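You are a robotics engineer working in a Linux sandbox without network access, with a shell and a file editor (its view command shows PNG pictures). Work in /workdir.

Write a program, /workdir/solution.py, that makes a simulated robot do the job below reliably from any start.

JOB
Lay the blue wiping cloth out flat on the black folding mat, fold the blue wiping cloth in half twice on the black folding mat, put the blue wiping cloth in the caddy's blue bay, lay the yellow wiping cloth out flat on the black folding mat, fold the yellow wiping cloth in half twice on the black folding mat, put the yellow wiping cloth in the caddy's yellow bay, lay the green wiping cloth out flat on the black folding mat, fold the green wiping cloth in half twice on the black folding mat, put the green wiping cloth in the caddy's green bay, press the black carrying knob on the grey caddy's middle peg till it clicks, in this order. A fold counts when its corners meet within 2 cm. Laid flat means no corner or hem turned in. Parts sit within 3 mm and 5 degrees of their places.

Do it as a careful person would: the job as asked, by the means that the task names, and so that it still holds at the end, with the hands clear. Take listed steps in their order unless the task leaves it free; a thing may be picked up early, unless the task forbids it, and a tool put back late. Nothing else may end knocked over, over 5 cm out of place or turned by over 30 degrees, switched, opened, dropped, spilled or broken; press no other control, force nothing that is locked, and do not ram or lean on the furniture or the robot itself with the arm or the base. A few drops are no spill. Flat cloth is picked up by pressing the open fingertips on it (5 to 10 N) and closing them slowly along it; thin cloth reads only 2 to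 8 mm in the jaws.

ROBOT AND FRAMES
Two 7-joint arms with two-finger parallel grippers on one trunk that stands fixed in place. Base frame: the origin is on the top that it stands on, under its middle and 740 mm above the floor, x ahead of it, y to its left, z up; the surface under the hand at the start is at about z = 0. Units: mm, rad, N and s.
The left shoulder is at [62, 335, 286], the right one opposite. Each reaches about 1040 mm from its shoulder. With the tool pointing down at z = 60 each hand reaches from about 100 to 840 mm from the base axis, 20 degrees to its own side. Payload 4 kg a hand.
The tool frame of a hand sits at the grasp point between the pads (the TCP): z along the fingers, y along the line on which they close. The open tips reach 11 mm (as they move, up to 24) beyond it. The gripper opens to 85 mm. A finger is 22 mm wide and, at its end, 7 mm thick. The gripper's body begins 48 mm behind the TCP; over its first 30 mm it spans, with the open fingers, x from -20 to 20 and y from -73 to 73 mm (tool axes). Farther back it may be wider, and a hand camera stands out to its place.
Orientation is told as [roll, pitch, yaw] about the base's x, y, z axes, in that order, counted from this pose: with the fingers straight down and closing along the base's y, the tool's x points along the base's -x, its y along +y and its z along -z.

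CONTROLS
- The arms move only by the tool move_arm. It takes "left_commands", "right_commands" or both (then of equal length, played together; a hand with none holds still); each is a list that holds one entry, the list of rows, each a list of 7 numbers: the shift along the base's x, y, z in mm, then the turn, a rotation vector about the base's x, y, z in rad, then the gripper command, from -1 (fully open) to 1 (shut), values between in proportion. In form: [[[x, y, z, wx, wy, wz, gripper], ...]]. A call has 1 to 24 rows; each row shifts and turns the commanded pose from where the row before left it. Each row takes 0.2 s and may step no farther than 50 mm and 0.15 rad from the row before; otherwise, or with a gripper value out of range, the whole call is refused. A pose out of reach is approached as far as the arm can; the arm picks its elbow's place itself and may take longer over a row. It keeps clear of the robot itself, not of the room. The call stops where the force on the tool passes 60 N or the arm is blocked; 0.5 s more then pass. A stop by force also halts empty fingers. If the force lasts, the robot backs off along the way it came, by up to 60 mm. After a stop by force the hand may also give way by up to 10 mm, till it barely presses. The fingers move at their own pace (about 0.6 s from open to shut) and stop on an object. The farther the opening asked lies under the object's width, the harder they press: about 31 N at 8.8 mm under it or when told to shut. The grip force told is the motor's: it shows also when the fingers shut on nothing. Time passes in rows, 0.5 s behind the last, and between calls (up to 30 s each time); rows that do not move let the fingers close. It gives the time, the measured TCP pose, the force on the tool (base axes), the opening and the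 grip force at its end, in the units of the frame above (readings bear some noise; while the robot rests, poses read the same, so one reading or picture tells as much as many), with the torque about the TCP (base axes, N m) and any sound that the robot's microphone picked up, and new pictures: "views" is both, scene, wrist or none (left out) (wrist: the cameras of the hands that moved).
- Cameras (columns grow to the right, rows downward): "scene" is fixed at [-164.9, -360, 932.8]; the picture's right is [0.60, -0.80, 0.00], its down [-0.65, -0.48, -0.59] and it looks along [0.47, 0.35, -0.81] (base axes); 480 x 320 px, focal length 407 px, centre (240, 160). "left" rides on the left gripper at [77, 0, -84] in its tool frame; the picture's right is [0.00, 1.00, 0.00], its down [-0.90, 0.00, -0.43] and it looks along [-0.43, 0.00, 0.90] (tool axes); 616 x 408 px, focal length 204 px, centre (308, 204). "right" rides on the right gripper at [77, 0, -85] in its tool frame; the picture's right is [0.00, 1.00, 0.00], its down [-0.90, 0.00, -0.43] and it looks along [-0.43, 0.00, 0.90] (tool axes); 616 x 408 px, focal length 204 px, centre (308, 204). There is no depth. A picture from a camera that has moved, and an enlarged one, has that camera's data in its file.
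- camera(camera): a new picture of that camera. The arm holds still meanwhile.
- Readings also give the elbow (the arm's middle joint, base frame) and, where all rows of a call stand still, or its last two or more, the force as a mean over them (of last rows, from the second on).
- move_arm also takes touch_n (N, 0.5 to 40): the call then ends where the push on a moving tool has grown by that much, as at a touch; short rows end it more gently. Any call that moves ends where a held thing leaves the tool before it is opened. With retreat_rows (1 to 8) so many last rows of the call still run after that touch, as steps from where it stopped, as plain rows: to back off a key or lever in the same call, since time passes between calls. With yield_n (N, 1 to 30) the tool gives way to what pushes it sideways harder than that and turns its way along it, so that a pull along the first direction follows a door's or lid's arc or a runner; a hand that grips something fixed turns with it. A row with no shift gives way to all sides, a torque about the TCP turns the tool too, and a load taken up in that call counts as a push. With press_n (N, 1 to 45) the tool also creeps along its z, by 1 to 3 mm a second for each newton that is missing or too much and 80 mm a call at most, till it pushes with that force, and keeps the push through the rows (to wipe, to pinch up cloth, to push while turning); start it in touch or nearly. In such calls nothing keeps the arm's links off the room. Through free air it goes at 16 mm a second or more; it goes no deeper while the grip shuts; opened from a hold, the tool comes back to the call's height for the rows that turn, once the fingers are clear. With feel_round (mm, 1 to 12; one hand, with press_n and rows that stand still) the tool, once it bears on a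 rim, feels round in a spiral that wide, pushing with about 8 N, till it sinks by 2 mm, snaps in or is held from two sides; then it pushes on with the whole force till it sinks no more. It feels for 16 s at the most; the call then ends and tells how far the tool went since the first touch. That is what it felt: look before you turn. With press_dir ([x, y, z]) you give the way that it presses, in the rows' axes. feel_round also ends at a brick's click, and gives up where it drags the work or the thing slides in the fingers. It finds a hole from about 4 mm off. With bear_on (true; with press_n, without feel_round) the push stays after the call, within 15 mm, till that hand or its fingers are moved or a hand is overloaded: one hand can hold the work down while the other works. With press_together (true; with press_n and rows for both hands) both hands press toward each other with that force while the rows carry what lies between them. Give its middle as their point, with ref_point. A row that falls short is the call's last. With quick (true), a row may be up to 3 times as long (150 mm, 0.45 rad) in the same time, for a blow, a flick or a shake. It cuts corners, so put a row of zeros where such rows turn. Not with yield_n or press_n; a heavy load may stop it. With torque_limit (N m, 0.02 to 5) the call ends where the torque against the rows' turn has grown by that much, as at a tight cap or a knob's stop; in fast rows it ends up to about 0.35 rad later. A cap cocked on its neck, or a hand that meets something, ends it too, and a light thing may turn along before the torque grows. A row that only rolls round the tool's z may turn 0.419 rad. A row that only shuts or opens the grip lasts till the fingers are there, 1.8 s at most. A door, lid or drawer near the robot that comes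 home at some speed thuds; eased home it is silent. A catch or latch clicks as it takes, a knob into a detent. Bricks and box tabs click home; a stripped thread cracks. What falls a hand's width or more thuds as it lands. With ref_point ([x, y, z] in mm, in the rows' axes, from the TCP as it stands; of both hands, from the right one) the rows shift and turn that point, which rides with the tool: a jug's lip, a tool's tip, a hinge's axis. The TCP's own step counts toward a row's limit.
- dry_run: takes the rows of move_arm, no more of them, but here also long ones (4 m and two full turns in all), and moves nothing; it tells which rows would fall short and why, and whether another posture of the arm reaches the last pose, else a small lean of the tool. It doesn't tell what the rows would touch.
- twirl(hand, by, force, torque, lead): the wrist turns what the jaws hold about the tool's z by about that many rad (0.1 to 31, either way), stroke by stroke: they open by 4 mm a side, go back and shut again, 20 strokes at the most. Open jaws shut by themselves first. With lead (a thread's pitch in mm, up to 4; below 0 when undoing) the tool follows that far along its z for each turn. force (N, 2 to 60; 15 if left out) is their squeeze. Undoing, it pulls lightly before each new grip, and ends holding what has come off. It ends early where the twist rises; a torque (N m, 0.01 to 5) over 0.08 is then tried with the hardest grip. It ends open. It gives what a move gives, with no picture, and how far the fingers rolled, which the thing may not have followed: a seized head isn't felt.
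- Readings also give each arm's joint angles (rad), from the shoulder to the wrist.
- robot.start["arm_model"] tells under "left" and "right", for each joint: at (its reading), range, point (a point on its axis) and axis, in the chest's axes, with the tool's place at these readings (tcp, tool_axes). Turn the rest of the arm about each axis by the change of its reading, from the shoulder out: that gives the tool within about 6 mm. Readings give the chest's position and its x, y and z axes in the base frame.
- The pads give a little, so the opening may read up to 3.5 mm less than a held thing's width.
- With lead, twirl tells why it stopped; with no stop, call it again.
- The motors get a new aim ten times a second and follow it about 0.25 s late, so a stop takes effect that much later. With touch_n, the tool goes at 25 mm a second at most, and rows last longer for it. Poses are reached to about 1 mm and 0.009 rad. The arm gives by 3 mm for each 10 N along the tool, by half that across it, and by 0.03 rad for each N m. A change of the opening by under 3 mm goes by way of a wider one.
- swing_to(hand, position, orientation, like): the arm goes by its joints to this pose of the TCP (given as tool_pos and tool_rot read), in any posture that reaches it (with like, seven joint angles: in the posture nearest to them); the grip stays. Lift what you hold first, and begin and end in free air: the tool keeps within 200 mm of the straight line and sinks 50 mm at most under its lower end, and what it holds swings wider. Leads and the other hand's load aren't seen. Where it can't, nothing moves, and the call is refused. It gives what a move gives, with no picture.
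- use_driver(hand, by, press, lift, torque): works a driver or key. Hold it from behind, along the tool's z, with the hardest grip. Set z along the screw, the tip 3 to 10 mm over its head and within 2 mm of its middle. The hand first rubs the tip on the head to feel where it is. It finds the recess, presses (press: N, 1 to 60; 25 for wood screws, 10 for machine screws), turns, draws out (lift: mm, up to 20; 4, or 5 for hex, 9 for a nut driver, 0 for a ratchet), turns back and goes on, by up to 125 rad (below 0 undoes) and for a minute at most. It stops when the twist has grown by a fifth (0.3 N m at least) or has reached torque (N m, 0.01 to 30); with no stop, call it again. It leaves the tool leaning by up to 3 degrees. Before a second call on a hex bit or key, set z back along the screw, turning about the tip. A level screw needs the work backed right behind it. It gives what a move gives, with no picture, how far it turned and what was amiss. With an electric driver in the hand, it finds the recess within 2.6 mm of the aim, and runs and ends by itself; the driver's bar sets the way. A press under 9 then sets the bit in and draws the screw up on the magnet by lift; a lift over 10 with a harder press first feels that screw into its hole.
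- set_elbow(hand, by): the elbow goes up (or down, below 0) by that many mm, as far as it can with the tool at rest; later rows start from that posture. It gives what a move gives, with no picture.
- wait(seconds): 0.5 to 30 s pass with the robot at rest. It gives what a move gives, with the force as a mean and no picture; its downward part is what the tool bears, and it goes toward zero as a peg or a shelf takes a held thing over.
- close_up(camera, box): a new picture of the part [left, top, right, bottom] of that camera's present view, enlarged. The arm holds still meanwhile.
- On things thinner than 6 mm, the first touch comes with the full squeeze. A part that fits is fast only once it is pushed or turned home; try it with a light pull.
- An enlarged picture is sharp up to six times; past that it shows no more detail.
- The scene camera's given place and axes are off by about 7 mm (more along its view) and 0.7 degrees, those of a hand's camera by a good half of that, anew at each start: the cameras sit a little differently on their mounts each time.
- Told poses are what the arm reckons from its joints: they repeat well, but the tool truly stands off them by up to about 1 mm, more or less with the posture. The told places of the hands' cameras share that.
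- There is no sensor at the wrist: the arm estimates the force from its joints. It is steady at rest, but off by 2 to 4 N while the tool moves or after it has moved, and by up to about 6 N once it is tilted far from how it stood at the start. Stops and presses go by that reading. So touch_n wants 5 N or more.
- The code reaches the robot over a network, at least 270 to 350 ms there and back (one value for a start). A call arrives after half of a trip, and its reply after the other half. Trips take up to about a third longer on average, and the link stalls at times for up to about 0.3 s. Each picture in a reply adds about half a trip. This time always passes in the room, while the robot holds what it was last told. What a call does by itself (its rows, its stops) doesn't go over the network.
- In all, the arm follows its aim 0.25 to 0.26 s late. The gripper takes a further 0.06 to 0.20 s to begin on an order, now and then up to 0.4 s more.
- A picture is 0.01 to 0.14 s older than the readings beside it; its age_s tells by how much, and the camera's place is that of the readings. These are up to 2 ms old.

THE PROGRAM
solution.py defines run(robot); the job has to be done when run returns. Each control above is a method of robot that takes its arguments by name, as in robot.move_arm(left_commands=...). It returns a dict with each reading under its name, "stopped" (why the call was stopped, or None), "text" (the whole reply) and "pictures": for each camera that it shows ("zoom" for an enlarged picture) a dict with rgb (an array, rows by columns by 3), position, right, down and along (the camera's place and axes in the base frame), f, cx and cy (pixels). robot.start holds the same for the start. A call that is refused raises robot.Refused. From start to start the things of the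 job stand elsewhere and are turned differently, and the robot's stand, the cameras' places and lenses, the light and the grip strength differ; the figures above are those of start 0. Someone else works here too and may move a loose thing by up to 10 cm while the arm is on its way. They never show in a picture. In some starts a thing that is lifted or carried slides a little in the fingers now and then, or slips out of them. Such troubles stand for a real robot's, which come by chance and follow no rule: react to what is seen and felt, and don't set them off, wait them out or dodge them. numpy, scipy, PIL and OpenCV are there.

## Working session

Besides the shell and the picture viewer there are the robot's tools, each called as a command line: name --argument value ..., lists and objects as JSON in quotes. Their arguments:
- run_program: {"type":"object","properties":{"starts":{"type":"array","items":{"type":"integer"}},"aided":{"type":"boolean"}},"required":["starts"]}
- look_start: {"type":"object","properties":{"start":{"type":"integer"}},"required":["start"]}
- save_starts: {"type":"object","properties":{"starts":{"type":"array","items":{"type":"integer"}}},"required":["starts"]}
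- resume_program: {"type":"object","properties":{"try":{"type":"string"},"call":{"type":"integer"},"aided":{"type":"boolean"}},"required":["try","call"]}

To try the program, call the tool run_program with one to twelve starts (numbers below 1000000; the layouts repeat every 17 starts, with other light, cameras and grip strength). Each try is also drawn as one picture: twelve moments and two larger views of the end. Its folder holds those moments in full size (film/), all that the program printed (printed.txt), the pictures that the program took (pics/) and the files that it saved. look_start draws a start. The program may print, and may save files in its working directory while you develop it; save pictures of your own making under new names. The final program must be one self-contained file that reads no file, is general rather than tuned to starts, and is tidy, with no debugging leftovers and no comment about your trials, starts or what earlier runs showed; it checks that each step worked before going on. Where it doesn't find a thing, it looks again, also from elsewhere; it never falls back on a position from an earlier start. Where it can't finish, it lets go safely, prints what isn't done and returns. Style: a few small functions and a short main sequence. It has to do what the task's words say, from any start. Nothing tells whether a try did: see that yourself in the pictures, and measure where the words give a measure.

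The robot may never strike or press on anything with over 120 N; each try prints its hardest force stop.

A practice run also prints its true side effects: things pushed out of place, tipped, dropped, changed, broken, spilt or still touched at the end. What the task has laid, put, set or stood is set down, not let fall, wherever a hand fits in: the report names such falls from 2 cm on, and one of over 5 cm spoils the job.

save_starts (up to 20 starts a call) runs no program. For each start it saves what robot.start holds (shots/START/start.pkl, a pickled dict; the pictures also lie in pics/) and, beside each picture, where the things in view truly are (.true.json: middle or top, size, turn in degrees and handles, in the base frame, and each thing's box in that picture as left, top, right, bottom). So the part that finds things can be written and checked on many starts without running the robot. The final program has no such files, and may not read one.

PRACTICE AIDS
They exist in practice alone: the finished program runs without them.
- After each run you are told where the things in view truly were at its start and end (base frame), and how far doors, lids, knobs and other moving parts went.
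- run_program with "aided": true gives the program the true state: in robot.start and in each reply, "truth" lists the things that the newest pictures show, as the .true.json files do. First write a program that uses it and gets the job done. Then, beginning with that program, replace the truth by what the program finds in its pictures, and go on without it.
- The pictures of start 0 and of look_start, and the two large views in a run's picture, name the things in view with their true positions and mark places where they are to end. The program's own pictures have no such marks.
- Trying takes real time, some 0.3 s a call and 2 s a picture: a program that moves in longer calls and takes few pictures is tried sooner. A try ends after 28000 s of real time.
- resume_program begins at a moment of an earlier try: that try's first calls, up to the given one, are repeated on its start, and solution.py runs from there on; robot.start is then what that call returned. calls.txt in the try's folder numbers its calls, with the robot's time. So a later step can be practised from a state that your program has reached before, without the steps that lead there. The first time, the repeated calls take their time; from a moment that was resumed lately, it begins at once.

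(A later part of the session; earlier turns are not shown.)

```bash
cd /workdir; sed -n 190,640p solution.py
```

```text
        yaw, joints = wrist_yaw(hand, place, yaw), self.reading[hand + "_joint angles"]
        roll = np.pi - wrist_turn(hand, place, yaw) - joints[6]
        toward_wall = hand == "left" and roll > 1 and place[1] > 100
        sunk = abs(joints[4]) > 0.45 or abs(joints[2]) > 1.2 or (hand == "left" and joints[2] < -0.4)
        if abs(yaw - self.aim[hand][3]) > 1.2 or abs(roll) > 2 or toward_wall or sunk:
            self.swing(hand, place, max(z, 150), yaw)
        goal = self.to(hand, place, z, yaw, lean, gap)
        if not np.allclose(goal, self.aim[hand]):
            self.move({hand: [goal]}, step=80 if max(place[1], self.aim[hand][1]) < 330 else 30)

    def picture(self, hand, point, radius):
        """An enlarged picture of what lies within radius of a point."""
        pose = self.measured(hand)
        square = point + radius * np.array([[1, 1, 0], [1, -1, 0], [-1, 1, 0], [-1, -1, 0]])
        rays = (attitude(pose).inv().apply(square - pose[:3]) - CAMERA) @ CAMERA_AXES.T
        pixels = np.clip((308, 204) + 204 * rays[:, :2] / np.maximum(rays[:, 2:], 1), 0, (616, 408))
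        box = [int(edge) for edge in np.r_[pixels.min(0), pixels.max(0)]]
        picture = dict(self.robot.close_up(camera=hand, box=box)["pictures"]["zoom"])
        error = (1, np.interp(pose[2], (80, 306), (1, 0))) @ self.camera_error[hand]
        picture["position"] = picture["position"] - attitude(pose).apply(error)
        return picture


# ---------------------------------------------------------------- seeing

class Plan:
    """A picture redrawn on a level plane, one pixel to the millimetre."""

    def __init__(self, picture, centre, half=260, z=4.0):
        self.picture, self.origin = picture, centre - half
        x, y = np.meshgrid(*(start + np.arange(2 * half) for start in self.origin))
        self.points = np.dstack([x, y])
        rays = np.dstack([x, y, np.full_like(x, z)]) - picture["position"]
        slopes = rays @ np.c_[picture["right"], picture["down"]] / np.maximum(rays @ picture["along"], 1)[..., None]
        pixels = (picture["f"] * slopes + (picture["cx"] - 0.5, picture["cy"] - 0.5)).astype(np.float32)
        above_fingers = slopes[..., 1] < 0.16
        self.seen = ((pixels >= 0) & (pixels <= picture["rgb"].shape[1::-1])).all(2) & above_fingers
        rgb = cv2.remap(np.float32(picture["rgb"]), pixels, None, cv2.INTER_LINEAR, borderMode=cv2.BORDER_REPLICATE)
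        rgb = cv2.GaussianBlur(rgb, (0, 0), 0.6)
        greys = rgb[self.seen & (np.ptp(rgb, axis=2) < 0.3 * rgb.max(2))]
        cast = np.median(greys / greys.mean(1, keepdims=True), axis=0) if len(greys) else 1.0
        self.rgb = np.float32(rgb / cast)
        self.hue, self.saturation, self.value = cv2.split(cv2.cvtColor(self.rgb, cv2.COLOR_RGB2HSV))

    def coloured(self, colour):
        low, high = HUES[colour]
        vivid = (self.saturation > 0.28) & (self.saturation * self.value > 14)
        return self.seen & vivid & (self.hue > low) & (self.hue < high)

    def dark(self):
        return self.seen & (self.value < 0.55 * np.percentile(self.value[self.seen], 75)) & (self.saturation < 0.3)

    def outlines(self, mask, least):
        """The outlines of the patches of at least that area, largest first, anticlockwise in 1 mm steps."""
        mask = cv2.morphologyEx(np.uint8(mask), cv2.MORPH_CLOSE, np.ones((3, 3), np.uint8))
        mask = cv2.morphologyEx(mask, cv2.MORPH_OPEN, np.ones((3, 3), np.uint8))
        found = cv2.findContours(mask, cv2.RETR_EXTERNAL, cv2.CHAIN_APPROX_NONE)[0]
        rings = []
        for contour in sorted(found, key=cv2.contourArea, reverse=True):
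            if cv2.contourArea(contour) > least:
                ring = gaussian_filter1d(contour[::-1, 0] + self.origin, 1.0, axis=0, mode="wrap")
                along = np.cumsum(length(ring - np.roll(ring, 1, 0)))
                rings.append(np.column_stack([np.interp(np.arange(along[-1]), along, part, period=along[-1])
                                              for part in ring.T]))
        return rings


class Box:
    """The smallest rectangle round some points; its first axis is the one nearest to x."""

    def __init__(self, points):
        angle = np.radians((cv2.minAreaRect(np.float32(points))[2] + 45) % 90 - 45)
        self.angle, self.axes = angle, np.array([heading(angle), across(heading(angle))])
        local = points @ self.axes.T
        self.centre, self.size = (local.min(0) + local.max(0)) / 2 @ self.axes, np.ptp(local, axis=0)
        self.filled = area(points) / self.size.prod()

    def holds(self, points, margin=0.0):
        return (abs((points - self.centre) @ self.axes.T) < self.size / 2 + margin).all(-1)


def area(ring):
    return cv2.contourArea(np.float32(ring))


def find_mat(picture, centre):
    plan = Plan(picture, centre, z=2)
    dark = cv2.morphologyEx(np.uint8(plan.dark()), cv2.MORPH_OPEN, np.ones((9, 9), np.uint8))
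    for ring in plan.outlines(dark, 25000):
        box = Box(cv2.convexHull(np.float32(ring))[:, 0])
        if SIDE + 20 < box.size.min() and box.size.max() < 420 and box.filled > 0.9:
            return box
    return None


def find_label(plan, colour):
    """The coloured square on the floor of a bay."""
    for ring in plan.outlines(plan.coloured(colour), 5000):
        box = Box(cv2.convexHull(np.float32(ring))[:, 0])
        if 100 < box.size.min() and box.size.max() < 125 and box.filled > 0.9:
            return box
    return None


def find_disc(plan, radius, polarity, least):
    """The middle of the best round edge that is lighter outside (polarity 1) or inside (-1)."""
    light = cv2.GaussianBlur(np.log(plan.rgb.mean(2) + 10), (0, 0), 0.7)
    slope = np.dstack(np.gradient(polarity * light)[::-1])
    steepness = length(slope) + 1e-9
    strength, score = plan.seen / (1 + (0.02 / steepness) ** 3), 0.0
    for way in map(heading, np.linspace(0, 2 * np.pi, 24, endpoint=False)):
        edge = strength * (slope @ way / steepness) ** 11
        score += cv2.warpAffine(edge, np.c_[np.eye(2), -radius * way], edge.shape) / 24
    score = cv2.GaussianBlur(score, (0, 0), 0.8)
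    if score.max() < least:
        return None
    best = plan.points[np.unravel_index(score.argmax(), score.shape)]
    near = length(plan.points - best) < 3
    return np.average(plan.points[near], axis=0, weights=np.maximum(score[near], 0) ** 4)


def find_knob(picture, centre, half, least):
    return find_disc(Plan(picture, centre, half, z=51), 18.5, 1, least)


def find_peg(picture, centre, half):
    return find_disc(Plan(picture, centre, half, z=WALL), 11.6, -1, 0.3)


def fit_line(points):
    middle = points.mean(0)
    way = np.linalg.svd(points - middle, full_matrices=False)[2][0]
    way *= np.sign(way @ (points[-1] - points[0]))
    return middle, way, abs(cross(points - middle, way)).max()


def meeting_point(ring, index, offsets):
    """Where the outline's stretches on both sides of a point would meet, their directions, and how bent they are."""
    (p, u, bent_p), (q, v, bent_q) = (fit_line(ring.take(index + side * offsets, 0, mode="wrap")) for side in (1, -1))
    return p + u * cross(q - p, v) / max(cross(u, v), 0.1), u, v, max(bent_p, bent_q)


class Corner:
    """A bend in a cloth's outline, and how much it looks like one of the cloth's own corners."""

    def __init__(self, cloth, index, turns):
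        ring = cloth.ring
        meeting, u, v, bent = meeting_point(ring, index, np.arange(3, 21))
        blunt, angle = length(ring - meeting).min(), np.degrees(np.arccos(np.clip(u @ v, -1, 1)))
        self.index, self.point = index, meeting if blunt < 4 else ring[index]
        runs = [9 + np.argmax(np.r_[abs(turns.take(index + side * np.arange(9, 240), mode="wrap")) > 0.42, True])
                for side in (1, -1)]
        doubt = (min(abs(angle - 87) / 14, 2.0 if angle < 87 else 5.0) + max(blunt - 2, 0) / 3 + bent
                 + 8 * cloth.roughness(ring[index], 42) + 40 / (min(runs) + 20))
        self.trust = 1 / (1 + np.exp(doubt - 3))
        ideal, u, v, _ = meeting_point(ring, index, np.arange(45, 100))
        self.inward, near = unit(u + v), ring.take(index + np.arange(-60, 61), 0, mode="wrap")
        depths = (near - ideal) @ self.inward
        self.missing = depths.min()
        self.sharp = 68 < angle < 112 and blunt < 4 and self.missing < 11
        front = near[depths < self.missing + 7].mean(0)
        self.front = self.point if self.sharp else front - ((front - ideal) @ self.inward - self.missing) * self.inward
        self.ideal = self.point if self.sharp else ideal


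class Cloth:
    """A cloth as seen from above."""

    def __init__(self, plan, ring):
        self.ring, self.box, self.spread = ring, Box(ring), area(ring) / SIDE ** 2
        mask = cv2.fillPoly(np.zeros(plan.seen.shape, np.uint8), [np.int32(np.round(ring - plan.origin))], 1)
        self.centre = plan.points[mask > 0].mean(0)
        self.whole = plan.seen[cv2.dilate(mask, np.ones((5, 5))) > 0].all()
        weight, inner = np.float32(cv2.erode(mask, np.ones((3, 3)))), cv2.erode(mask, np.ones((7, 7))) > 0
        fine, coarse = (cv2.GaussianBlur(np.log(plan.rgb + 15) * weight[..., None], (0, 0), blur)[inner]
                        / cv2.GaussianBlur(weight, (0, 0), blur)[inner][:, None] for blur in (1.2, 4))
        self.creases = np.c_[plan.points[inner], abs(fine - coarse).max(1)]
        self.slopes = np.dstack(np.gradient(cv2.GaussianBlur(np.log(plan.value + 15), (0, 0), 0.8))[::-1])[inner]
        before, after = ring - np.roll(ring, 8, 0), np.roll(ring, -8, 0) - ring
        turns = np.arctan2(cross(before, after), (before * after).sum(1))
        self.corners = [Corner(self, i, turns) for i in np.flatnonzero(turns > 0.5)
                        if turns[i] >= turns.take(range(i - 9, i + 10), mode="wrap").max()]

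    def farthest(self, way):
        return self.ring[(self.ring @ way).argmax()]

    def nearest(self, place):
        return self.ring[length(self.ring - place).argmin()]

    def roughness(self, place, radius):
        near = self.creases[length(self.creases[:, :2] - place) < radius, 2]
        return np.percentile(np.r_[near, 1.0], 95)

    def stagger(self, outward, faintest):
        """How far the top layer ends short of that corner, as the shade on the layers under it shows."""
        steps, axes = [], -np.sign(self.box.axes @ outward)[:, None] * self.box.axes
        for inward, along in (axes, axes[::-1]):
            end = (self.ring @ along).min()
            depth = self.creases[:, :2] @ inward - (self.ring[self.ring @ along < end + 30] @ inward).min()
            run = self.creases[:, :2] @ along - end - 15
            rise = np.clip(self.slopes @ inward, -0.03, 0.03) * (0 < run) * (run < 45) / 45
            edges = [max(rise @ np.maximum(1 - abs(depth - start - slant * run), 0)
                         for slant in np.linspace(-0.2, 0.2, 17)) for start in range(30)]
            steps.append(max(find_peaks(edges, height=faintest)[0], default=0))
        return length(steps)

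    def shows_flap(self, corner):
        return self.roughness(corner.front, max(corner.missing, 14) + 8) > 0.065

    def dent(self, corners):
        """The deepest dent in the hems between these corners, as (depth, point, inward)."""
        dents = []
        for first, last in zip(corners, corners[1:] + corners[:1]):
            hem = np.roll(self.ring, -first.index, 0)[4:(last.index - first.index) % len(self.ring) - 3]
            inward = across(unit(last.point - first.point))
            for reach in (18, 30):
                depths = (hem[reach:-reach] - (hem[:-2 * reach] + hem[2 * reach:]) / 2) @ inward
                dents.append((depths.max(), hem[reach + depths.argmax()], inward))
        return max(dents, key=lambda dent: dent[0])

    def square(self):
        """The four corners, anticlockwise, if the cloth lies nearly open."""
        if self.spread < 0.72 or len(self.corners) < 4:
            return None
        best = max(itertools.combinations(self.corners, 4), key=lambda four: area([one.point for one in four]))
        points = np.array([corner.point for corner in best])
        sides = length(points - np.roll(points, 1, 0))
        return list(best) if 180 < sides.min() and sides.max() < 256 and area(points) > 0.85 * area(self.ring) else None

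    def grip(self, index):
        """Where to pinch the edge at this point of the outline, and which way the edge runs there."""
        middle, way, _ = fit_line(self.ring.take(range(index - 11, index + 12), 0, mode="wrap"))
        return middle + 18 * across(way), way


# ---------------------------------------------------------------- looking about

def look(hands, hand, centre, radius, level=0.0, height=306.0, turned=None, aside=0.0):
    """A picture from nearly straight above a place."""
    yaw = SIGN[hand] * (QUARTER * turned if turned else np.clip(SIGN[hand] * hands.aim[hand][3], 0.9, 4.75))
    place = centre + heading(yaw) * (77 - 0.3 * radius) + aside * X
    hands.travel(hand, np.minimum(place, (600, 410)), height, yaw)
    return hands.picture(hand, np.r_[centre, level], radius)


def search(what, places, find):
    """Looks at one place after the other till the thing is found."""
    for place in places:
        found = find(np.array(place, float))
        if found is not None:
            return found
    raise Failed(f"{what} was not found")


def around(centre, reach):
    return [centre + reach * way for way in (0, X, -X, -Y, 0.3 * Y)]


def park(hands, hand):
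    """Takes an empty hand up and to its own side of the work."""
    place, shoulder = np.array([420.0, 200.0 if hand == "left" else -400.0]), SHOULDER[hand][:2]
    if hands.aim[hand][2] < 100:
        hands.move({hand: [hands.to(hand, z=110)]})
    if length(hands.place("left") - hands.place("right")) < 190:
        hands.move({hand: [hands.to(hand, hands.place(hand) + 130 * SIGN[hand] * Y)]})
    if SIGN[hand] * (place - hands.place(hand))[1] > 1:
        yaw = hands.aim[hand][3] + bearing(place - shoulder) - bearing(hands.place(hand) - shoulder)
        hands.travel(hand, place, 200, yaw)


def calibrate(hands, hand, centre, radius, level, height, find):
    """Sees one thing from three poses, which tells how the camera sits on the hand."""
    terms, places = [], []
    for turned, aside in ((3, 0), (1, 0.35 * height), (1, -0.35 * height)):
        picture = look(hands, hand, centre, radius, level, height, turned, aside)
        found, eye = find(picture), picture["position"]
        if found is None:
            return None
        slope = (found - eye[:2]) / (eye[2] - level)
        terms.append(np.c_[np.eye(2), np.c_[np.eye(2), slope] @ attitude(hands.measured(hand)).as_matrix()])
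        places.append(found)
    solution = np.linalg.lstsq(np.vstack(terms), np.concatenate(places), rcond=None)[0]
    if length(solution[2:]) > 30:
        return None
    hands.camera_error[hand][0] += solution[2:]
    return solution[:2]


def calibrate_near(hands, hand, mat):
    """Sees a corner of the mat from near by, where a camera that sits askew errs otherwise than from afar."""
    corner = mat.centre + mat.size / 2 @ mat.axes
    plan = Plan(look(hands, hand, corner, 22, 2, 80, 1), corner, 22, z=2)
    for ring in plan.outlines(plan.dark(), 100)[:1]:
        miss = ring.max(0) - corner
        if length(miss) < 10:
            hands.camera_error[hand][1] += attitude(hands.measured(hand)).inv().apply([*miss, 0])


class Bench:
    """Where the mat and the caddy stand."""

    def __init__(self, hands):
        self.hands, self.knob, self.others, self.clearings = hands, None, [], 0
        hands.swing("left", np.array([420.0, 220.0]), 280, QUARTER)
        hands.swing("right", np.array([400.0, -200.0]), 306, -QUARTER)
        rough = search("the mat", around(np.array([340.0, -100.0]), 90), self.see_mat)
        middle = search("the mat's middle", around(rough.centre, 20), lambda place: calibrate(
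            hands, "right", place, 220, 2, 306, lambda picture: getattr(find_mat(picture, place), "centre", None)))
        self.mat = search("the mat", around(middle, 20), self.see_mat)
        self.work = self.mat.centre + np.clip([360, -85] - self.mat.centre, -12, [25, 10])
        calibrate_near(hands, "right", self.mat)
        park(hands, "right")
        self.caddy = search("the caddy", around(np.array([360.0, 220.0]), 80), self.see_caddy)
        search("the peg", around(self.caddy, 10), lambda place: calibrate(
            hands, "left", place, 40, WALL, 130, lambda picture: find_peg(picture, place, 40)))

    def straddles(self, place, way):
        """Whether fingers that close across this way would jam the cloth against the mat's edge."""
        return self.mat.holds(place + 28 * across(way)) != self.mat.holds(place - 28 * across(way))

    def see_mat(self, place):
        return find_mat(look(self.hands, "right", place, 240, turned=1), place)

    def see_caddy(self, place):
        """The caddy's middle, which lies between the two bays that are farthest apart."""
        plan = Plan(look(self.hands, "left", place, 240, turned=1), place)
        labels = [find_label(plan, colour) for colour in HUES]
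        if None in labels:
            return None
        pairs = itertools.combinations([label.centre for label in labels], 2)
        middle = np.mean(max(pairs, key=lambda pair: length(pair[0] - pair[1])), axis=0)
        self.bays = {colour: label.axes @ (label.centre - middle) for colour, label in zip(HUES, labels)}
        self.axes = labels[0].axes
        return middle

    def see_bay(self, colour, places, height=306.0):
        """A bay's label, which also tells where the caddy stands by now."""
        label = search(f"the {colour} bay", places, lambda place: find_label(
            Plan(look(self.hands, "left", place, 220, height=height, turned=1), place), colour))
        self.caddy, self.axes = label.centre - self.bays[colour] @ label.axes, label.axes
        return label

    def see_knob(self):
        """The knob, measured from near by; it is looked for from afar unless it still stands where it was."""
        def measure(rough):
            if rough is not None:
                return find_knob(look(self.hands, "left", rough, 55, 51, 150, 1), rough, 55, 0.43)

        def find(place):
            return measure(find_knob(look(self.hands, "left", place, 230, turned=1), place, 230, 0.2))

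        park(self.hands, "right")
        self.knob = measure(self.knob)
        if self.knob is None:
            self.knob = search("the knob", around(self.caddy + 40 * X, 120) + around(self.caddy + 80, 60), find)
        return self.knob

    def see_peg(self):
        self.caddy = search("the peg", around(self.caddy, 70), lambda place: find_peg(
            look(self.hands, "left", place, 50, WALL, 130, 1), place, 50))
        return self.caddy

    def see_cloth(self, colour, place=None, radius=200):
        """The cloth, wherever it lies outside the caddy; the other cloths in view are noted."""
        def find(place, radius=240, again=True):
            plan = Plan(look(self.hands, "right", place, radius), place, radius + 20)
            outside = abs(plan.points - self.caddy).max(2) > 160
            rings = plan.outlines(plan.coloured(colour) & outside, 1500)
            self.others = [Cloth(plan, ring) for other in HUES if other != colour
                           for ring in plan.outlines(plan.coloured(other) & outside, 800)]
            cloth = Cloth(plan, rings[0]) if rings else None
            return find(cloth.centre, again=False) if cloth and again and not cloth.whole else cloth

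        park(self.hands, "left")
        elsewhere = around(self.mat.centre - 280 * Y, 100) + around(self.mat.centre, 100)
        return find(self.work if place is None else place, radius) or search(f"the {colour} cloth", elsewhere, find)


# ---------------------------------------------------------------- handling cloth

def hover(hands, spots, gap, lean=np.zeros(2)):
    """Brings each hand over its spot (place, yaw); the left turns first and then comes in from its side."""
    for hand in HANDS:
        if hand not in spots or (hand == "left" and len(spots) == 2):
            park(hands, hand)
    for hand in sorted(spots, reverse=True):
        place, yaw = spots[hand]
        if hand == "left" and len(spots) == 2:
            hands.travel(hand, np.array([place[0], max(place[1], spots["right"][0][1] + 260)]), 150, yaw, gap, -lean)
            hands.move({hand: [hands.to(hand, place, 90)]})
        else:
            hands.travel(hand, place, 90, yaw, gap, lean)


def closing_yaw(hand, place, way):
    """The handier of the two yaws at which the fingers close along that way."""
    return min(bearing(across(way)), bearing(-across(way)), key=lambda yaw: abs(wrist_turn(hand, place, yaw) - 2.8))


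def knead(hands, which, gaps, z=4.0, drift=np.zeros(2), force=7):
    """Presses the fingertips on what lies under them and takes them slowly through these gaps."""
    steps = [hands.aim[which[0]][6]] * 2
    for gap in gaps + 2 * gaps[-1:]:
        steps += [*np.linspace(steps[-1], gap, round(abs(gap - steps[-1]) / 7) + 1)[1:], gap]
    heights = z - np.maximum(shortening(np.array(steps)) - min(steps[0], 2), 0)
    hands.move({hand: [hands.to(hand, z=heights[0] + up) for up in (20, 0)] for hand in which}, step=35, least=2)
    hands.move({hand: [hands.to(hand, hands.place(hand) + gap * drift + row % 2 * 1.5 * heading(hands.aim[hand][3]),
                                heights[row], gap=gap) for row, gap in enumerate(steps)] for hand in which},
               press_n=force)


def pinch(hands, which, z):
    knead(hands, which, [0], z)
    if any(5 < hands.opening(hand) < 10 for hand in which):
        hands.move({hand: [hands.to(hand, hands.place(hand) + row % 2 * 1.5 * heading(hands.aim[hand][3]))
                           for row in range(10)] for hand in which}, press_n=5)
    if not hands.holding(which):
        raise Missed("the fingers did not get the cloth")


def take(hands, spots, z=4.0):
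    hover(hands, spots, 44)
    pinch(hands, list(spots), z)


def carry(hands, paths, step):
    if not hands.move(paths, step=step) or not hands.holding(paths):
        raise Missed("a hand lost its hold or was stopped on the way")


def drape(hands, ends, way, course):
    """Lowers what hangs from the hands while drawing it that way, through points (distance to the end, height)."""
    paths = {hand: [hands.to(hand, end - way * back, z) for back, z in course] for hand, end in ends.items()}
    carry(hands, {hand: path[:1] for hand, path in paths.items()}, 22)
    carry(hands, {hand: path[1:] for hand, path in paths.items()}, 20)


def let_go(hands, which, gap=44):
    """Opens the fingers and takes them up."""
    paths = {hand: [hands.to(hand, z=hands.aim[hand][2] + up, gap=gap) for up in (2, 30, 100)] for hand in which}
    if not hands.move(paths, least=3):
        hands.move({hand: path[1:] for hand, path in paths.items()}, least=3)


def set_down(hands):
    """After a step went wrong: lowers whatever is still held and lets go of it."""
    busy = [hand for hand in HANDS if hands.aim[hand][6] < 1]
    high = [hand for hand in busy if hands.aim[hand][2] > 25]
    if any(hands.holding([hand]) for hand in high):
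        hands.move({hand: [hands.to(hand, z=min(70, hands.aim[hand][2]))] for hand in high}, step=30)
        hands.move({hand: [hands.to(hand, z=20)] for hand in high}, step=5, touch_n=8)
```

```bash
cd /workdir; sed -n 640,1140p solution.py
```

```text
        hands.move({hand: [hands.to(hand, z=20)] for hand in high}, step=5, touch_n=8)
    if busy:
        let_go(hands, busy)


# ---------------------------------------------------------------- laying out flat

def clearance(poses):
    """The room between two upright hands, each given as (x, y, yaw)."""
    discs = np.array([[0, 0, 55], [0, 52, 18], [0, -52, 18], [-82, 0, 22]])
    a, b = (pose[:2] + discs[:, :2] @ [heading(pose[2]), across(heading(pose[2]))] for pose in poses)
    return (length(a[:, None] - b) - discs[:, 2:] - discs[:, 2]).min()


def plan_lift(bench, grips, way):
    """For an edge in each hand: the cost and the courses that bring the hands side by side, ready to draw that way."""
    spots = {hand: grip[0] for hand, grip in grips.items()}
    chord, middle = spots["left"] - spots["right"], (spots["left"] + spots["right"]) / 2
    turn = np.arctan2(chord[0], chord[1])
    if abs(turn) > 1.85 or any(length(spots[hand] - SHOULDER[hand][:2]) > 700 for hand in HANDS):
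        return None
    parts = np.linspace(0, 1, 5)
    middles = np.linspace(middle, bench.work - 60 * way, 5)
    halves = heading(bearing(chord) + parts * turn).T * length(chord) / 2
    options = {hand: [] for hand in HANDS}
    for hand, skew, flip in itertools.product(HANDS, (0, 0.3, -0.3, 0.6, -0.6), (0, np.pi)):
        edge, places = bearing(grips[hand][1]), middles + SIGN[hand] * halves
        untwist = (bearing(across(way)) - edge - turn + np.pi) % (2 * np.pi) - np.pi
        yaws = wrist_yaw(hand, spots[hand], edge + skew + flip) + parts * (turn + np.clip(untwist, -1, 1))
        visited = np.r_[places, [places[-1] - 180 * way, places[-1] + 160 * way]] - SHOULDER[hand][:2]
        wrist = SIGN[hand] * (np.r_[yaws, yaws[-1], yaws[-1]] - bearing(visited.T))
        lean = within_reach(hand, np.r_[spots[hand], 0, 0, 0, 0, 0])[4:6]
        tilt = abs(cross(heading(yaws[0]), lean))
        if abs(wrist - np.pi).max() < np.pi - 0.3 and tilt < 0.12 and length(lean) < 0.4:
            options[hand].append((abs(skew) + 6 * tilt + 0.05 * abs(wrist[0] - 2.2), np.c_[places, yaws]))
    pairs = sorted(itertools.product(*options.values()), key=lambda pair: pair[0][0] + pair[1][0])
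    for (cost_left, left), (cost_right, right) in pairs:
        if min(map(clearance, zip(left, right))) > 14:
            return cost_left + cost_right + 0.3 * abs(turn), way, {"left": left, "right": right}
    return None


def likely_hems(cloth):
    """Stretches of the outline, as (promise, first point, last point), that may be one hem of the cloth."""
    count = len(cloth.ring)
    for first, last in itertools.permutations(cloth.corners, 2):
        distance, arc = length(first.point - last.point), (last.index - first.index) % count
        full = np.interp(distance, (152, 215, 236), (0, 0.45, 1))
        fits = 0.03 if distance > SIDE + 12 else 0.2 + 1.8 * min(1, distance / arc) ** 14 * full
        if 140 < arc < 0.55 * count:
            yield (first.trust + 0.05) * (last.trust + 0.05) * fits, first.index + 21, first.index + arc - 21
    for corner, arc in itertools.product(cloth.corners, (150, -150, 175, -175, 200, -200)):
        straight = length(cloth.ring[(corner.index + arc) % count] - corner.point) / abs(arc)
        promise = (corner.trust + 0.05) * 0.35 * min(straight, 1) ** 6 * np.sqrt(abs(arc) / 200)
        yield promise, *sorted((corner.index + 21 * np.sign(arc), corner.index + arc))


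def choose_lift(bench, cloth, held_last, chance):
    """The most promising lift that the hands can do, as (way, courses, length between the hands if it shows)."""
    best, least = None, 0.015 if cloth.spread < 0.42 and len(held_last) != 1 else 0.0005
    for promise, first, last in sorted(likely_hems(cloth), reverse=True):
        grips = cloth.grip(first), cloth.grip(last)
        repeats = sum(any(length(place - old) < 55 for old in held_last) for place, _ in grips)
        promise *= (1, 0.6, 0.05 if cloth.spread < 0.85 else 0.3)[repeats]
        span = length(grips[0][0] - grips[1][0])
        shortened = cloth.box.filled > 0.85 and span < cloth.box.size.max() - 72
        promise *= 0.2 ** (shortened + sum(bench.straddles(*grip) for grip in grips))
        if promise < least or min(abs(place - bench.caddy).max() for place, _ in grips) < 205:
            continue
        for order, way in ((grips, -X), (grips[::-1], X)):
            lift = plan_lift(bench, dict(zip(HANDS, order)), way)
            worth = lift and promise * np.exp(-0.4 * lift[0]) * chance.uniform(0.7, 1)
            if lift and worth > least:
                best, least = (way, lift[2], span if span > max(190, 0.95 * (last - first)) else None), worth
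    return best


def shake(hands):
    swings = (50, -50, 50, -50, 50, -50, 50, -50, -50, 50, 50, 0, 0, 0, 0, 0)
    carry(hands, {hand: [hands.to(hand, hands.place(hand) + swing * X) for swing in swings] for hand in HANDS}, 125)


def hang_and_lay(hands, bench, way, courses, span):
    """Lifts the cloth that both hands hold by an edge, lays it out and tells where it let go.

    The lower hem lands beside the mat, whose edge then catches and opens whatever is tucked under."""
    carry(hands, {hand: [hands.to(hand, pose[:2], z, pose[2]) for pose, z in zip(course, (110, 200, 250, 275, 285))]
                  for hand, course in courses.items()}, 35)
    if span is None:
        hands.move({hand: [hands.to(hand, bench.work - 60 * way + SIGN[hand] * 135 * Y)] for hand in HANDS},
                   step=4, touch_n=5)
        span = length(hands.place("left") - hands.place("right")) - 6
    if span > 260 and hands.holding(["right"]):
        let_go(hands, ["left"])
        park(hands, "left")
        return trail(hands, bench)
    shake(hands)
    landing = (bench.mat.centre - bench.work) @ way - bench.mat.size[0] / 2 - 50
    for course in ([(landing, 245), (landing, 200)],
                   [(landing + 65, 150), (landing + 135, 90), (landing + 185, 52), (65, 35), (100, 10)]):
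        carry(hands, {hand: [hands.to(hand, bench.work + ahead * way + SIGN[hand] * span / 2 * Y, z)
                             for ahead, z in course] for hand in HANDS}, 22)
    let_go(hands, HANDS)
    return [hands.place(hand) for hand in HANDS]


def lift_and_lay(hands, bench, way, courses, span):
    """Lays the cloth anew by two points; if one slips, the other hand draws it out rather than leave a heap."""
    take(hands, {hand: (course[0, :2], course[0, 2]) for hand, course in courses.items()})
    try:
        return hang_and_lay(hands, bench, way, courses, span)
    except Missed:
        back = bench.work - (hands.place("left") + hands.place("right")) / 2
        hands.move({hand: [hands.to(hand, hands.place(hand) + back + 100 * np.sign(back[0]) * X, 25)]
                    for hand in HANDS if hands.aim[hand][6] < 1}, step=22)
        raise


def trail(hands, bench):
    """Lets the cloth hang from the right hand and draws it out slantwise over the mat."""
    way = unit(Y - X)
    end, place = bench.work + 135 * way, hands.place("right")
    turn = np.clip(wrist_turn("right", place, hands.aim["right"][3]), 1.2, 5)
    carry(hands, {"right": [hands.to("right", z=max(200, hands.aim["right"][2])),
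                            hands.to("right", end - 310 * way, 350, 0.5 - turn)]}, 35)
    drape(hands, {"right": end}, way, [(313, 308), (263, 284), (110, 199), (33, 101), (0, 8)])
    let_go(hands, ["right"])
    return [end]


def take_corner(hands, bench, cloth, toward, chance):
    """Pinches the cloth, and no other, with the right hand; best at a corner that lies that way."""
    def promise(choice):
        place, way = cloth.grip(choice[1])
        lean = within_reach("right", np.r_[place, 0, 0, 0, 0, 0])[4:6]
        crowded = (abs(place - bench.caddy).max() < 205
                   or any(length(other.nearest(place) - place) < 45 for other in bench.others if other is not cloth))
        awkward = 6 * abs(cross(way, lean)) + length(lean) + bench.straddles(place, way) + 3 * crowded
        return choice[0] + (place - cloth.centre) @ toward / 150 - awkward + chance.uniform(0, 0.3)

    choices = [(corner.trust, corner.index + side) for corner in cloth.corners for side in (21, -21)]
    place, way = cloth.grip(max(choices + [(0.1, index) for index in range(0, len(cloth.ring), 30)], key=promise)[1])
    take(hands, {"right": (place, closing_yaw("right", place, across(way)))}, 3)
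    return place


def draw_onto_mat(hands, bench, cloth, chance):
    """Takes the cloth by one corner; slides it onto the mat, or lays it anew if it is there already."""
    toward = np.zeros(2) if bench.mat.holds(cloth.centre, -20) else unit(bench.work - cloth.centre)
    place = take_corner(hands, bench, cloth, toward, chance)
    if not toward.any():
        return trail(hands, bench)
    end = bench.work + 105 * toward
    yaw = np.clip(hands.aim["right"][3], -5, -0.3)
    carry(hands, {"right": [hands.to("right", place + 20 * toward, 60), hands.to("right", end - 20 * toward, 60, yaw),
                            hands.to("right", end, 12, yaw)]}, 25)
    let_go(hands, ["right"])
    return [end]


def hang_beside_mat(hands, bench, cloth, toward, chance):
    """Draws a cloth off the mat and lifts it there, which also frees one that clings to the mat."""
    place, beside = take_corner(hands, bench, cloth, toward, chance), bench.mat.centre - 260 * Y
    yaw = -np.clip(wrist_turn("right", place, hands.aim["right"][3]), 1.2, 5)
    carry(hands, {"right": [hands.to("right", z=50)] + [hands.to("right", beside, z, yaw) for z in (160, 350)]}, 25)


def clear_mat(hands, bench, cloth, chance):
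    """Takes off the mat any other cloth that has got there, and tells whether there was one."""
    for other in bench.others:
        if bench.mat.holds(other.ring, -30).any():
            bench.clearings += 1
            if bench.clearings > 4:
                raise Stuck("two cloths hang together and will not come apart")
            hang_beside_mat(hands, bench, other, 3 * unit(other.centre - cloth.centre), chance)
            drape(hands, {"right": hands.place("right") - 125 * Y}, -Y, [(125, 340), (100, 200), (50, 90), (0, 14)])
            let_go(hands, ["right"])
            return True
    return False


def smooth(hands, bench, corners, goals):
    """Presses on the tips of two opposite corners with the shut fingers and strokes them to their places."""
    def on_mat(corner):
        places = corner.front + np.arange(11, 120)[:, None] * corner.inward
        return places[bench.mat.holds(places, -3).argmax()]

    pairs = dict(zip(HANDS, sorted(zip(corners, goals), key=lambda pair: -pair[1][1])))
    hover(hands, {hand: (on_mat(corner), SIGN[hand] * QUARTER) for hand, (corner, _) in pairs.items()}, 0)
    hands.move({hand: [hands.to(hand, z=25), hands.to(hand, z=5)] for hand in HANDS}, step=35, least=2)
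    hands.move({hand: [hands.to(hand), hands.to(hand, hands.place(hand) + goal - corner.ideal - corner.inward)]
                for hand, (corner, goal) in pairs.items()}, step=8, least=3, press_n=6)
    hands.move({hand: [hands.to(hand, z=110)] for hand in HANDS})


def iron(hands, bench, cure, fold, inward, depth=0.0):
    """Opens what is turned in or pleated at a point of the outline, and presses its crease flat.

    A flap on top is swept out by one finger while the other pins the cloth, or rubbed out harder if it has snagged.
    A small one underneath is scooped up, and stays behind when the fingers open. A pleat is spread along the hem."""
    hand = "left" if fold[1] > bench.work[1] + 60 else "right"
    yaw = closing_yaw(hand, fold, across(inward) if cure == "spread" else inward)
    if cure == "swept":
        hover(hands, {hand: (fold + (depth + 20) * inward, yaw)}, 0, -0.05 * inward)
        knead(hands, [hand], 12 * [depth + 19] + [min(2 * depth + 28, 80)], drift=-inward / 2)
    elif cure == "rubbed":
        hover(hands, {hand: (fold + 26 * inward, yaw)}, 0, -0.05 * inward)
        knead(hands, [hand], [0, 0, 0, 15, 30, 45], drift=-inward / 2, force=28)
    elif cure == "scooped":
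        hover(hands, {hand: (fold + inward, yaw)}, 32)
        knead(hands, [hand], [8, 36])
    else:
        hover(hands, {hand: (fold + 8 * inward, yaw)}, 12)
        knead(hands, [hand], [56])
    hands.move({hand: [hands.to(hand, z=30)] + [hands.to(hand, fold, z, gap=0) for z in (30, 30, 9, 2, 2, 60)]},
               least=2)


class Square:
    """A cloth that lies nearly open: its corners, matched to their places on the mat."""

    def __init__(self, bench, cloth, corners):
        self.goals = bench.work + SIDE / 2 * np.array([[1, 1], [-1, 1], [-1, -1], [1, -1]]) @ bench.mat.axes
        self.corners = min((corners[k:] + corners[:k] for k in range(4)),
                           key=lambda order: length([corner.ideal for corner in order] - self.goals).sum())
        self.points = points = np.array([corner.ideal for corner in self.corners])
        self.dent = cloth.dent(corners)
        sides, diagonals = length(points - np.roll(points, 1, 0)), length(points[:2] - points[2:])
        self.misses = length(points - self.goals).reshape(2, 2).sum(0) - diagonals
        self.shortfall = SIDE - sides.min()
        placed = abs(cloth.box.angle) < 0.15 and bench.mat.holds(cloth.ring, -4).all()
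        even = self.shortfall < 11 and diagonals.min() > 1.414 * SIDE - 10 and np.ptp(diagonals) < 16
        self.flat = placed and even and cloth.spread > 0.96 and self.dent[0] < 6 and all(one.sharp for one in corners)

    def untucked(self, cloth, held):
        """Whether nothing seems to lie underneath, where pressing would crease it, after a lay by these points."""
        def clean(hem, slack):
            corners = [self.corners[slot] for slot in hem]
            return (length(corners[0].ideal - corners[1].ideal) > SIDE - slack
                    and all(corner.sharp or cloth.shows_flap(corner) for corner in corners))

        order, wide = np.argsort(length(self.points - np.mean(held, axis=0))), length(held[0] - held[-1]) > 187
        return cloth.spread > 0.88 and clean(order[2:], 11) and (clean(order[:2], 16) or wide)


def touch_up(hands, bench, cloth, square, done, chance):
    """Does the next thing that a nearly open cloth needs, if any is left; done lists what it has had so far."""
    blunt = [slot for slot, corner in enumerate(square.corners) if not corner.sharp]
    deeds, (depth, dent, inward) = [deed for deed, _ in done], square.dent
    if depth > 5.5 and cloth.spread > 0.96 and deeds[-1:] == ["smoothed"] and "spread" not in deeds:
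        done.append(("spread", []))
        iron(hands, bench, "spread", dent, inward)
        return True
    for slot in blunt:
        corner, had = square.corners[slot], [deed for deed, slots in done if slot in slots]
        shows = cloth.shows_flap(corner)
        if had[-1:] == ["smoothed"] or (not had and shows and corner.missing > 12):
            on_top = shows or chance.random() < 0.2
            cures = ["swept", "rubbed", "scooped"] if on_top else ["scooped", "swept", "rubbed"]
            cure = next((cure for cure in cures if cure not in had), None)
            if not cure or (cure != "swept" and corner.missing > 13.5):
                return False
            done.append((cure, [slot]))
            iron(hands, bench, cure, corner.front, corner.inward, np.clip(corner.missing, 14, 30))
            return True
    if len(done) > 11 or deeds[-3:] == 3 * ["smoothed"]:
        return False
    needy = blunt + (done[-1][1] if done else [])
    first = max((0, 1), key=lambda k: square.misses[k] + 25 * (k in needy or k + 2 in needy)
                - 200 * (done[-1:] == [("smoothed", [k, k + 2])]))
    done.append(("smoothed", [first, first + 2]))
    smooth(hands, bench, square.corners[first::2], square.goals[first::2])
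    return True


def lay_anew(hands, bench, cloth, held, losses, chance):
    """Lifts the cloth in the best way there is, lays it on the mat and tells where the hands let go."""
    if losses % 3 == 2:
        hang_beside_mat(hands, bench, cloth, -Y, chance)
        return trail(hands, bench)
    lift = bench.mat.holds(cloth.centre, 10) and choose_lift(bench, cloth, held, chance)
    return lift_and_lay(hands, bench, *lift) if lift else draw_onto_mat(hands, bench, cloth, chance)


def lay_flat(hands, bench, colour, chance):
    """Works on the cloth till it lies flat and square on the mat, and returns its corners."""
    done, held, doubts, losses, slack = [], [], 0, 0, 7.0
    for _ in range(ROUNDS):
        cloth = bench.see_cloth(colour)
        corners = cloth.square()
        square = corners and Square(bench, cloth, corners)
        try:
            if clear_mat(hands, bench, cloth, chance):
                done, held = [], []
                continue
            if square and square.flat and (not done or done[-1][0] == "smoothed"):
                if square.shortfall < slack:
                    return square.points
                slack += 0.5
            ready = square and (done or not held or square.untucked(cloth, held) or doubts > 1 and cloth.spread > 0.88)
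            doubts = 0 if ready else doubts + (cloth.spread > 0.88)
            if not (ready and touch_up(hands, bench, cloth, square, done, chance)):
                done, held = [], [] if done else held
                held, losses = lay_anew(hands, bench, cloth, held, losses, chance), 0
        except (Failed, hands.robot.Refused) as trouble:
            losses += 1
            set_down(hands)
    raise Failed(f"the {colour} cloth would not lie flat")


# ---------------------------------------------------------------- folding and stowing

def see_folded(bench, colour, folds):
    """The cloth after one fold or two, if it has the shape that even folds give."""
    cloth = bench.see_cloth(colour, radius=160)
    box, size = cloth.box, (SIDE / 2, SIDE + 4 if folds == 1 else SIDE / 2)
    if (abs(box.size - 4 - folds - size).max() > 7 + 2 * folds or box.filled < 0.96 - 0.02 * folds
            or (folds > 1 and cloth.stagger(Y - X, 0.009) > 19)):
        raise Failed(f"a fold of the {colour} cloth is uneven")
    return cloth


def see_corner(hands, hand, colour, guess, outward):
    """The cloth's corner near a guess, as the hand sees it from where it is."""
    plan = Plan(hands.picture(hand, np.r_[guess, 4], 45), guess, 45)
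    for ring in plan.outlines(plan.coloured(colour), 200):
        return ring[(ring @ outward).argmax()]
    raise Failed(f"a corner of the {colour} cloth is not where it was")


def fold_once(hands, corners):
    """Lifts the cloth by both ends of a middle line, so that its halves hang together, and lays it down."""
    left, right = corners[:2].mean(0), corners[2:].mean(0)
    along = unit(left - right)
    take(hands, {"left": (left - 22 * along, bearing(-along)), "right": (right + 22 * along, bearing(-along))})
    carry(hands, {hand: [hands.to(hand, hands.place(hand) + 2 * SIGN[hand] * along, z) for z in (20, 126)]
                  for hand in HANDS}, 15)
    ahead = (FOLD_LINE - corners[:, 0].mean()) * X
    drape(hands, {hand: hands.place(hand) + ahead for hand in HANDS}, -across(along),
          [(215, 120), (155, 101), (110, 87), (63, 65), (23, 36), (0, 10)])
    let_go(hands, HANDS)


def jaw(hands, hand, place, z, lean, gap, yaw=None):
    """The pose of a leaning hand that has the tip of its lower finger there."""
    pose = hands.to(hand, place, z, yaw, lean, gap)
    tips = attitude(pose).apply([[0, side * gap / 2, shortening(gap)] for side in (1, -1)])
    pose[:3] -= tips[tips[:, 2].argmin()]
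    return pose


def nip(hands, hand, edge, inward, tilt, misses):
    """Scoops up a folded edge with one finger and shuts the other on it; tilting keeps thick layers from shearing."""
    low, deeper = max(3.3 - misses, 1.5), 4 * min(misses, 3)
    course = ((-12, 25, 30, 0), (-12, low, 30, 0), (3, low, 30, 0), (3, low, 30, 0), (9, 10, 26, 0.5),
              (12, 11, 22, 1), (14, 10, 0, 1), (14, 10, 0, 1))
    hover(hands, {hand: (edge, closing_yaw(hand, edge, inward))}, 30, 0.3 * inward)
    hands.move({hand: [jaw(hands, hand, edge + (ahead + deeper * (ahead > 0)) * inward, z - part * deeper / 4,
                           (0.3 + part * tilt) * inward, gap) for ahead, z, gap, part in course]}, least=3)
    if not hands.holding([hand]):
        let_go(hands, [hand], 16)
        raise Missed("the fingers did not get the fold")


def pat(hands, hand, places, z, lean):
    """Presses the cloth down at these places with the shut fingers."""
    hands.move({hand: [hands.to(hand, place, z + up, lean=lean, gap=0)
                       for place in places for up in (50, 14, 0, 0, 50)]}, least=2)


def clamp(hands, hand, cloth, colour, side, along, entry, place, height, slant):
    """Takes all layers of an edge that runs toward the side, where the other hand holds and raises it.

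    The lower finger goes in under it, and slides along to its place; both are measured from the free end."""
    other = HANDS[hand == "left"]
    nipped, corner, lean = hands.place(other), cloth.farthest(-side - along) + 8 * side, 0.75 * along
    carry(hands, {other: [hands.to(other, nipped + height * (along / 7 - side / 6), height, lean=slant)]}, 15)
    hands.travel(hand, corner + 45 * side - 30 * along, 70, bearing(side), 60, lean)
    corner, yaw = see_corner(hands, hand, colour, corner, -side - along), hands.aim[hand][3]
    entry, place = (corner + offset * side + 22 * along for offset in (entry, place))
    hands.move({hand: [jaw(hands, hand, entry - 40 * along, 11, lean, 60, yaw - 0.35 * SIGN[hand])]}, step=20)
    hands.move({hand: [jaw(hands, hand, entry, 11, lean, 60), jaw(hands, hand, place, 11, lean, 60, yaw)]}, step=8)
    hands.move({hand: [jaw(hands, hand, place, 11, lean, gap) for gap in (45, 30, 15, 0, 0)],
                other: [hands.to(other, nipped + (8 - 0.3 * z) * side + 8 * along, z)
                        for z in 15 + (height - 15) * np.array([0.73, 0.49, 0.27, 0.09, 0])]}, least=2)
    hands.move({other: [hands.to(other, hands.place(other) - back * unit(slant), z, gap=24)
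                        for back, z in ((0, 16), (25, 30), (35, 100))]}, least=3)
    hands.move({other: [hands.to(other, nipped + 80 * side + 80 * along, 160, lean=0)]})
    if not hands.holding([hand]):
        raise Missed("the fingers did not get round the layers")


def fold_again(hands, bench, colour, misses):
    """Takes the strip's right end over onto its left end, corner on corner."""
    strip = see_folded(bench, colour, 1)
    side, along = strip.box.axes
    nip(hands, "left", strip.nearest(strip.farthest(side - along) + 22 * along + 10 * side), -side, 0, misses)
    clamp(hands, "right", strip, colour, side, along, entry=56, place=24, height=70, slant=-0.6 * side - 0.25 * along)
    hands.travel("left", np.array([560.0, 280.0]), 200, QUARTER)
    arch = (20, 55, 0.75), (72, 85, 0.5), (122, 80, 0.2), (168, 58, -0.2)
    carry(hands, {"right": [hands.to("right", hands.place("right") + ahead * along, z, lean=lean * along)
                            for ahead, z, lean in arch]}, 15)
    above = hands.to("right", gap=20)
    corner = see_corner(hands, "right", colour, strip.farthest(along - side), along - side)
    end = corner + 32 * side - 17 * along
    carry(hands, {"right": [hands.to("right", end - back * along, z, lean=lean * along)
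                            for back, z, lean in ((30, 55, -0.2), (0, 14, -0.5))]}, 15)
    hands.move({"right": [hands.to("right", end + ahead * along, z, gap=20)
                          for ahead, z in ((0, 14), (25, 25), (40, 90))] + [above]}, least=3)
    overshoot = see_corner(hands, "right", colour, corner, along - side) - corner
    if max(overshoot @ along - 5, -overshoot @ side) > 16:
        raise Failed(f"the second fold of the {colour} cloth went too far")
    pat(hands, "right", [end + 12 * along + aside * side for aside in (0, -22)], 7, 0)


def stow(hands, bench, colour, misses):
    """Takes the folded cloth by both far folds and draws it over a wall into its bay, which keeps the layers taut."""
    label = clear_bay(hands, bench, colour)
    pack = see_folded(bench, colour, 2)
    side, along = pack.box.axes
    way = -label.axes[0] if bench.bays[colour][0] > 0 else label.axes[1]
    hands.travel("left", pack.centre + 100 * side + 240 * along, 150, bearing(-along))
    nip(hands, "right", pack.farthest(side - along), unit(along - side), 0.6, misses)
    clamp(hands, "left", pack, colour, -along, -side, entry=69, place=58, height=62, slant=0.8 * along - 0.45 * side)
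    park(hands, "right")
    carry(hands, {"left": [hands.to("left", hands.place("left") - back * side, z, lean=-lean * side)
                           for back, z, lean in ((25, 60, 0.75), (60, 120, 0.6), (80, 175, 0.4))]}, 15)
    middle, beyond = label.centre + 2 * across(way) - 4 * way, 116 if bench.bays[colour][1] > 0 else 130
    course = [hands.to("left", middle + ahead * way, z, wrist_yaw("left", middle, bearing(across(way))), lean * way)
              for ahead, z, lean in ((beyond, 175, 0.7), (beyond, 135, 0.7), (80, 124, 0.7), (56, 105, 0.7),
                                     (16, 72, 0.7), (-16, 36, 0.65), (-30, 12, 0.45))]
    carry(hands, {"left": course[:2]}, 20)
    carry(hands, {"left": course[2:]}, 12)
    let_go(hands, ["left"], 20)
    pat(hands, "left", [middle - 46 * way, middle + 59 * way - 50 * across(way)], 11, 0.45 * way)
    check_stowed(hands, colour, label, way - across(way))


def check_stowed(hands, colour, label, outward):
    """The folded cloth must cover the label, lettering and all, and still be square, with its corners together."""
    plan = Plan(look(hands, "left", label.centre, 130, height=240, turned=1), label.centre, 130, z=10)
    mask = plan.coloured(colour)
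    rings, covered = plan.outlines(mask, 5000), mask[label.holds(plan.points, -8)].mean()
    cloth = Cloth(plan, rings[0]) if rings else None
    if not (cloth and covered > 0.97 and label.holds(cloth.ring, 22).all() and cloth.box.size.max() < 149
            and cloth.box.filled > 0.913 and cloth.stagger(outward, 0.016) < 24):
        raise Failed(f"the {colour} cloth does not lie folded in its bay")


def take_from_caddy(hands, bench, colour, chance):
    """Brings a cloth that lies badly in or on the caddy back to the mat."""
    park(hands, "right")
    for _ in range(5):
        plan = Plan(look(hands, "left", bench.caddy, 200, turned=1), bench.caddy, 170, z=10)
        mask, local = plan.coloured(colour), (plan.points - bench.caddy) @ bench.axes.T
        off_label = abs(local - bench.bays[colour]).max(2)
        strays = mask & (off_label > 68)
        if strays.sum() < 900 and mask[off_label < 52].mean() < 0.93:
            return
        room = np.minimum(cv2.distanceTransform(np.uint8(mask), cv2.DIST_L2, 3), 22) ** 4 * (1 + 4 * strays)
        room = np.float64(room * (abs(abs(local) - 82) < (48, 60)).all(2)).ravel() + 1e-9
        place = chance.choice(plan.points.reshape(-1, 2), p=room / room.sum())
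        try:
            hover(hands, {"left": (place, QUARTER)}, 44)
            hands.move({"left": [hands.to("left", z=5)]}, step=5, touch_n=6)
            pinch(hands, ["left"], hands.aim["left"][2])
            carry(hands, {"left": [hands.to("left", z=290), hands.to("left", bench.work - 100 * X, 290)]}, 30)
            drape(hands, {"left": bench.work + 60 * X}, X, [(213, 188), (76, 115), (0, 20)])
        except Failed:
            pass
        set_down(hands)


def fold_and_stow(hands, bench, colour, corners):
    """Folds the flat cloth and stows it; a step that misses is done again as long as the cloth lies evenly."""
    fold_once(hands, corners)
    for step in (fold_again, stow):
        for misses in range(6):
            try:
                step(hands, bench, colour, misses)
                break
            except Missed as trouble:
                set_down(hands)
        else:
            raise Failed(f"the fingers kept missing the {colour} cloth")


def put_away(hands, bench, colour, chance):
    """Lays one cloth flat, folds it and stows it, beginning anew if a step goes wrong."""
    for _ in range(ATTEMPTS):
        try:
            corners = lay_flat(hands, bench, colour, chance)
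            return fold_and_stow(hands, bench, colour, corners)
        except (Failed, hands.robot.Refused) as trouble:
            reason = trouble
            set_down(hands)
            take_from_caddy(hands, bench, colour, chance)
    raise Failed(reason)


# ---------------------------------------------------------------- the knob
```

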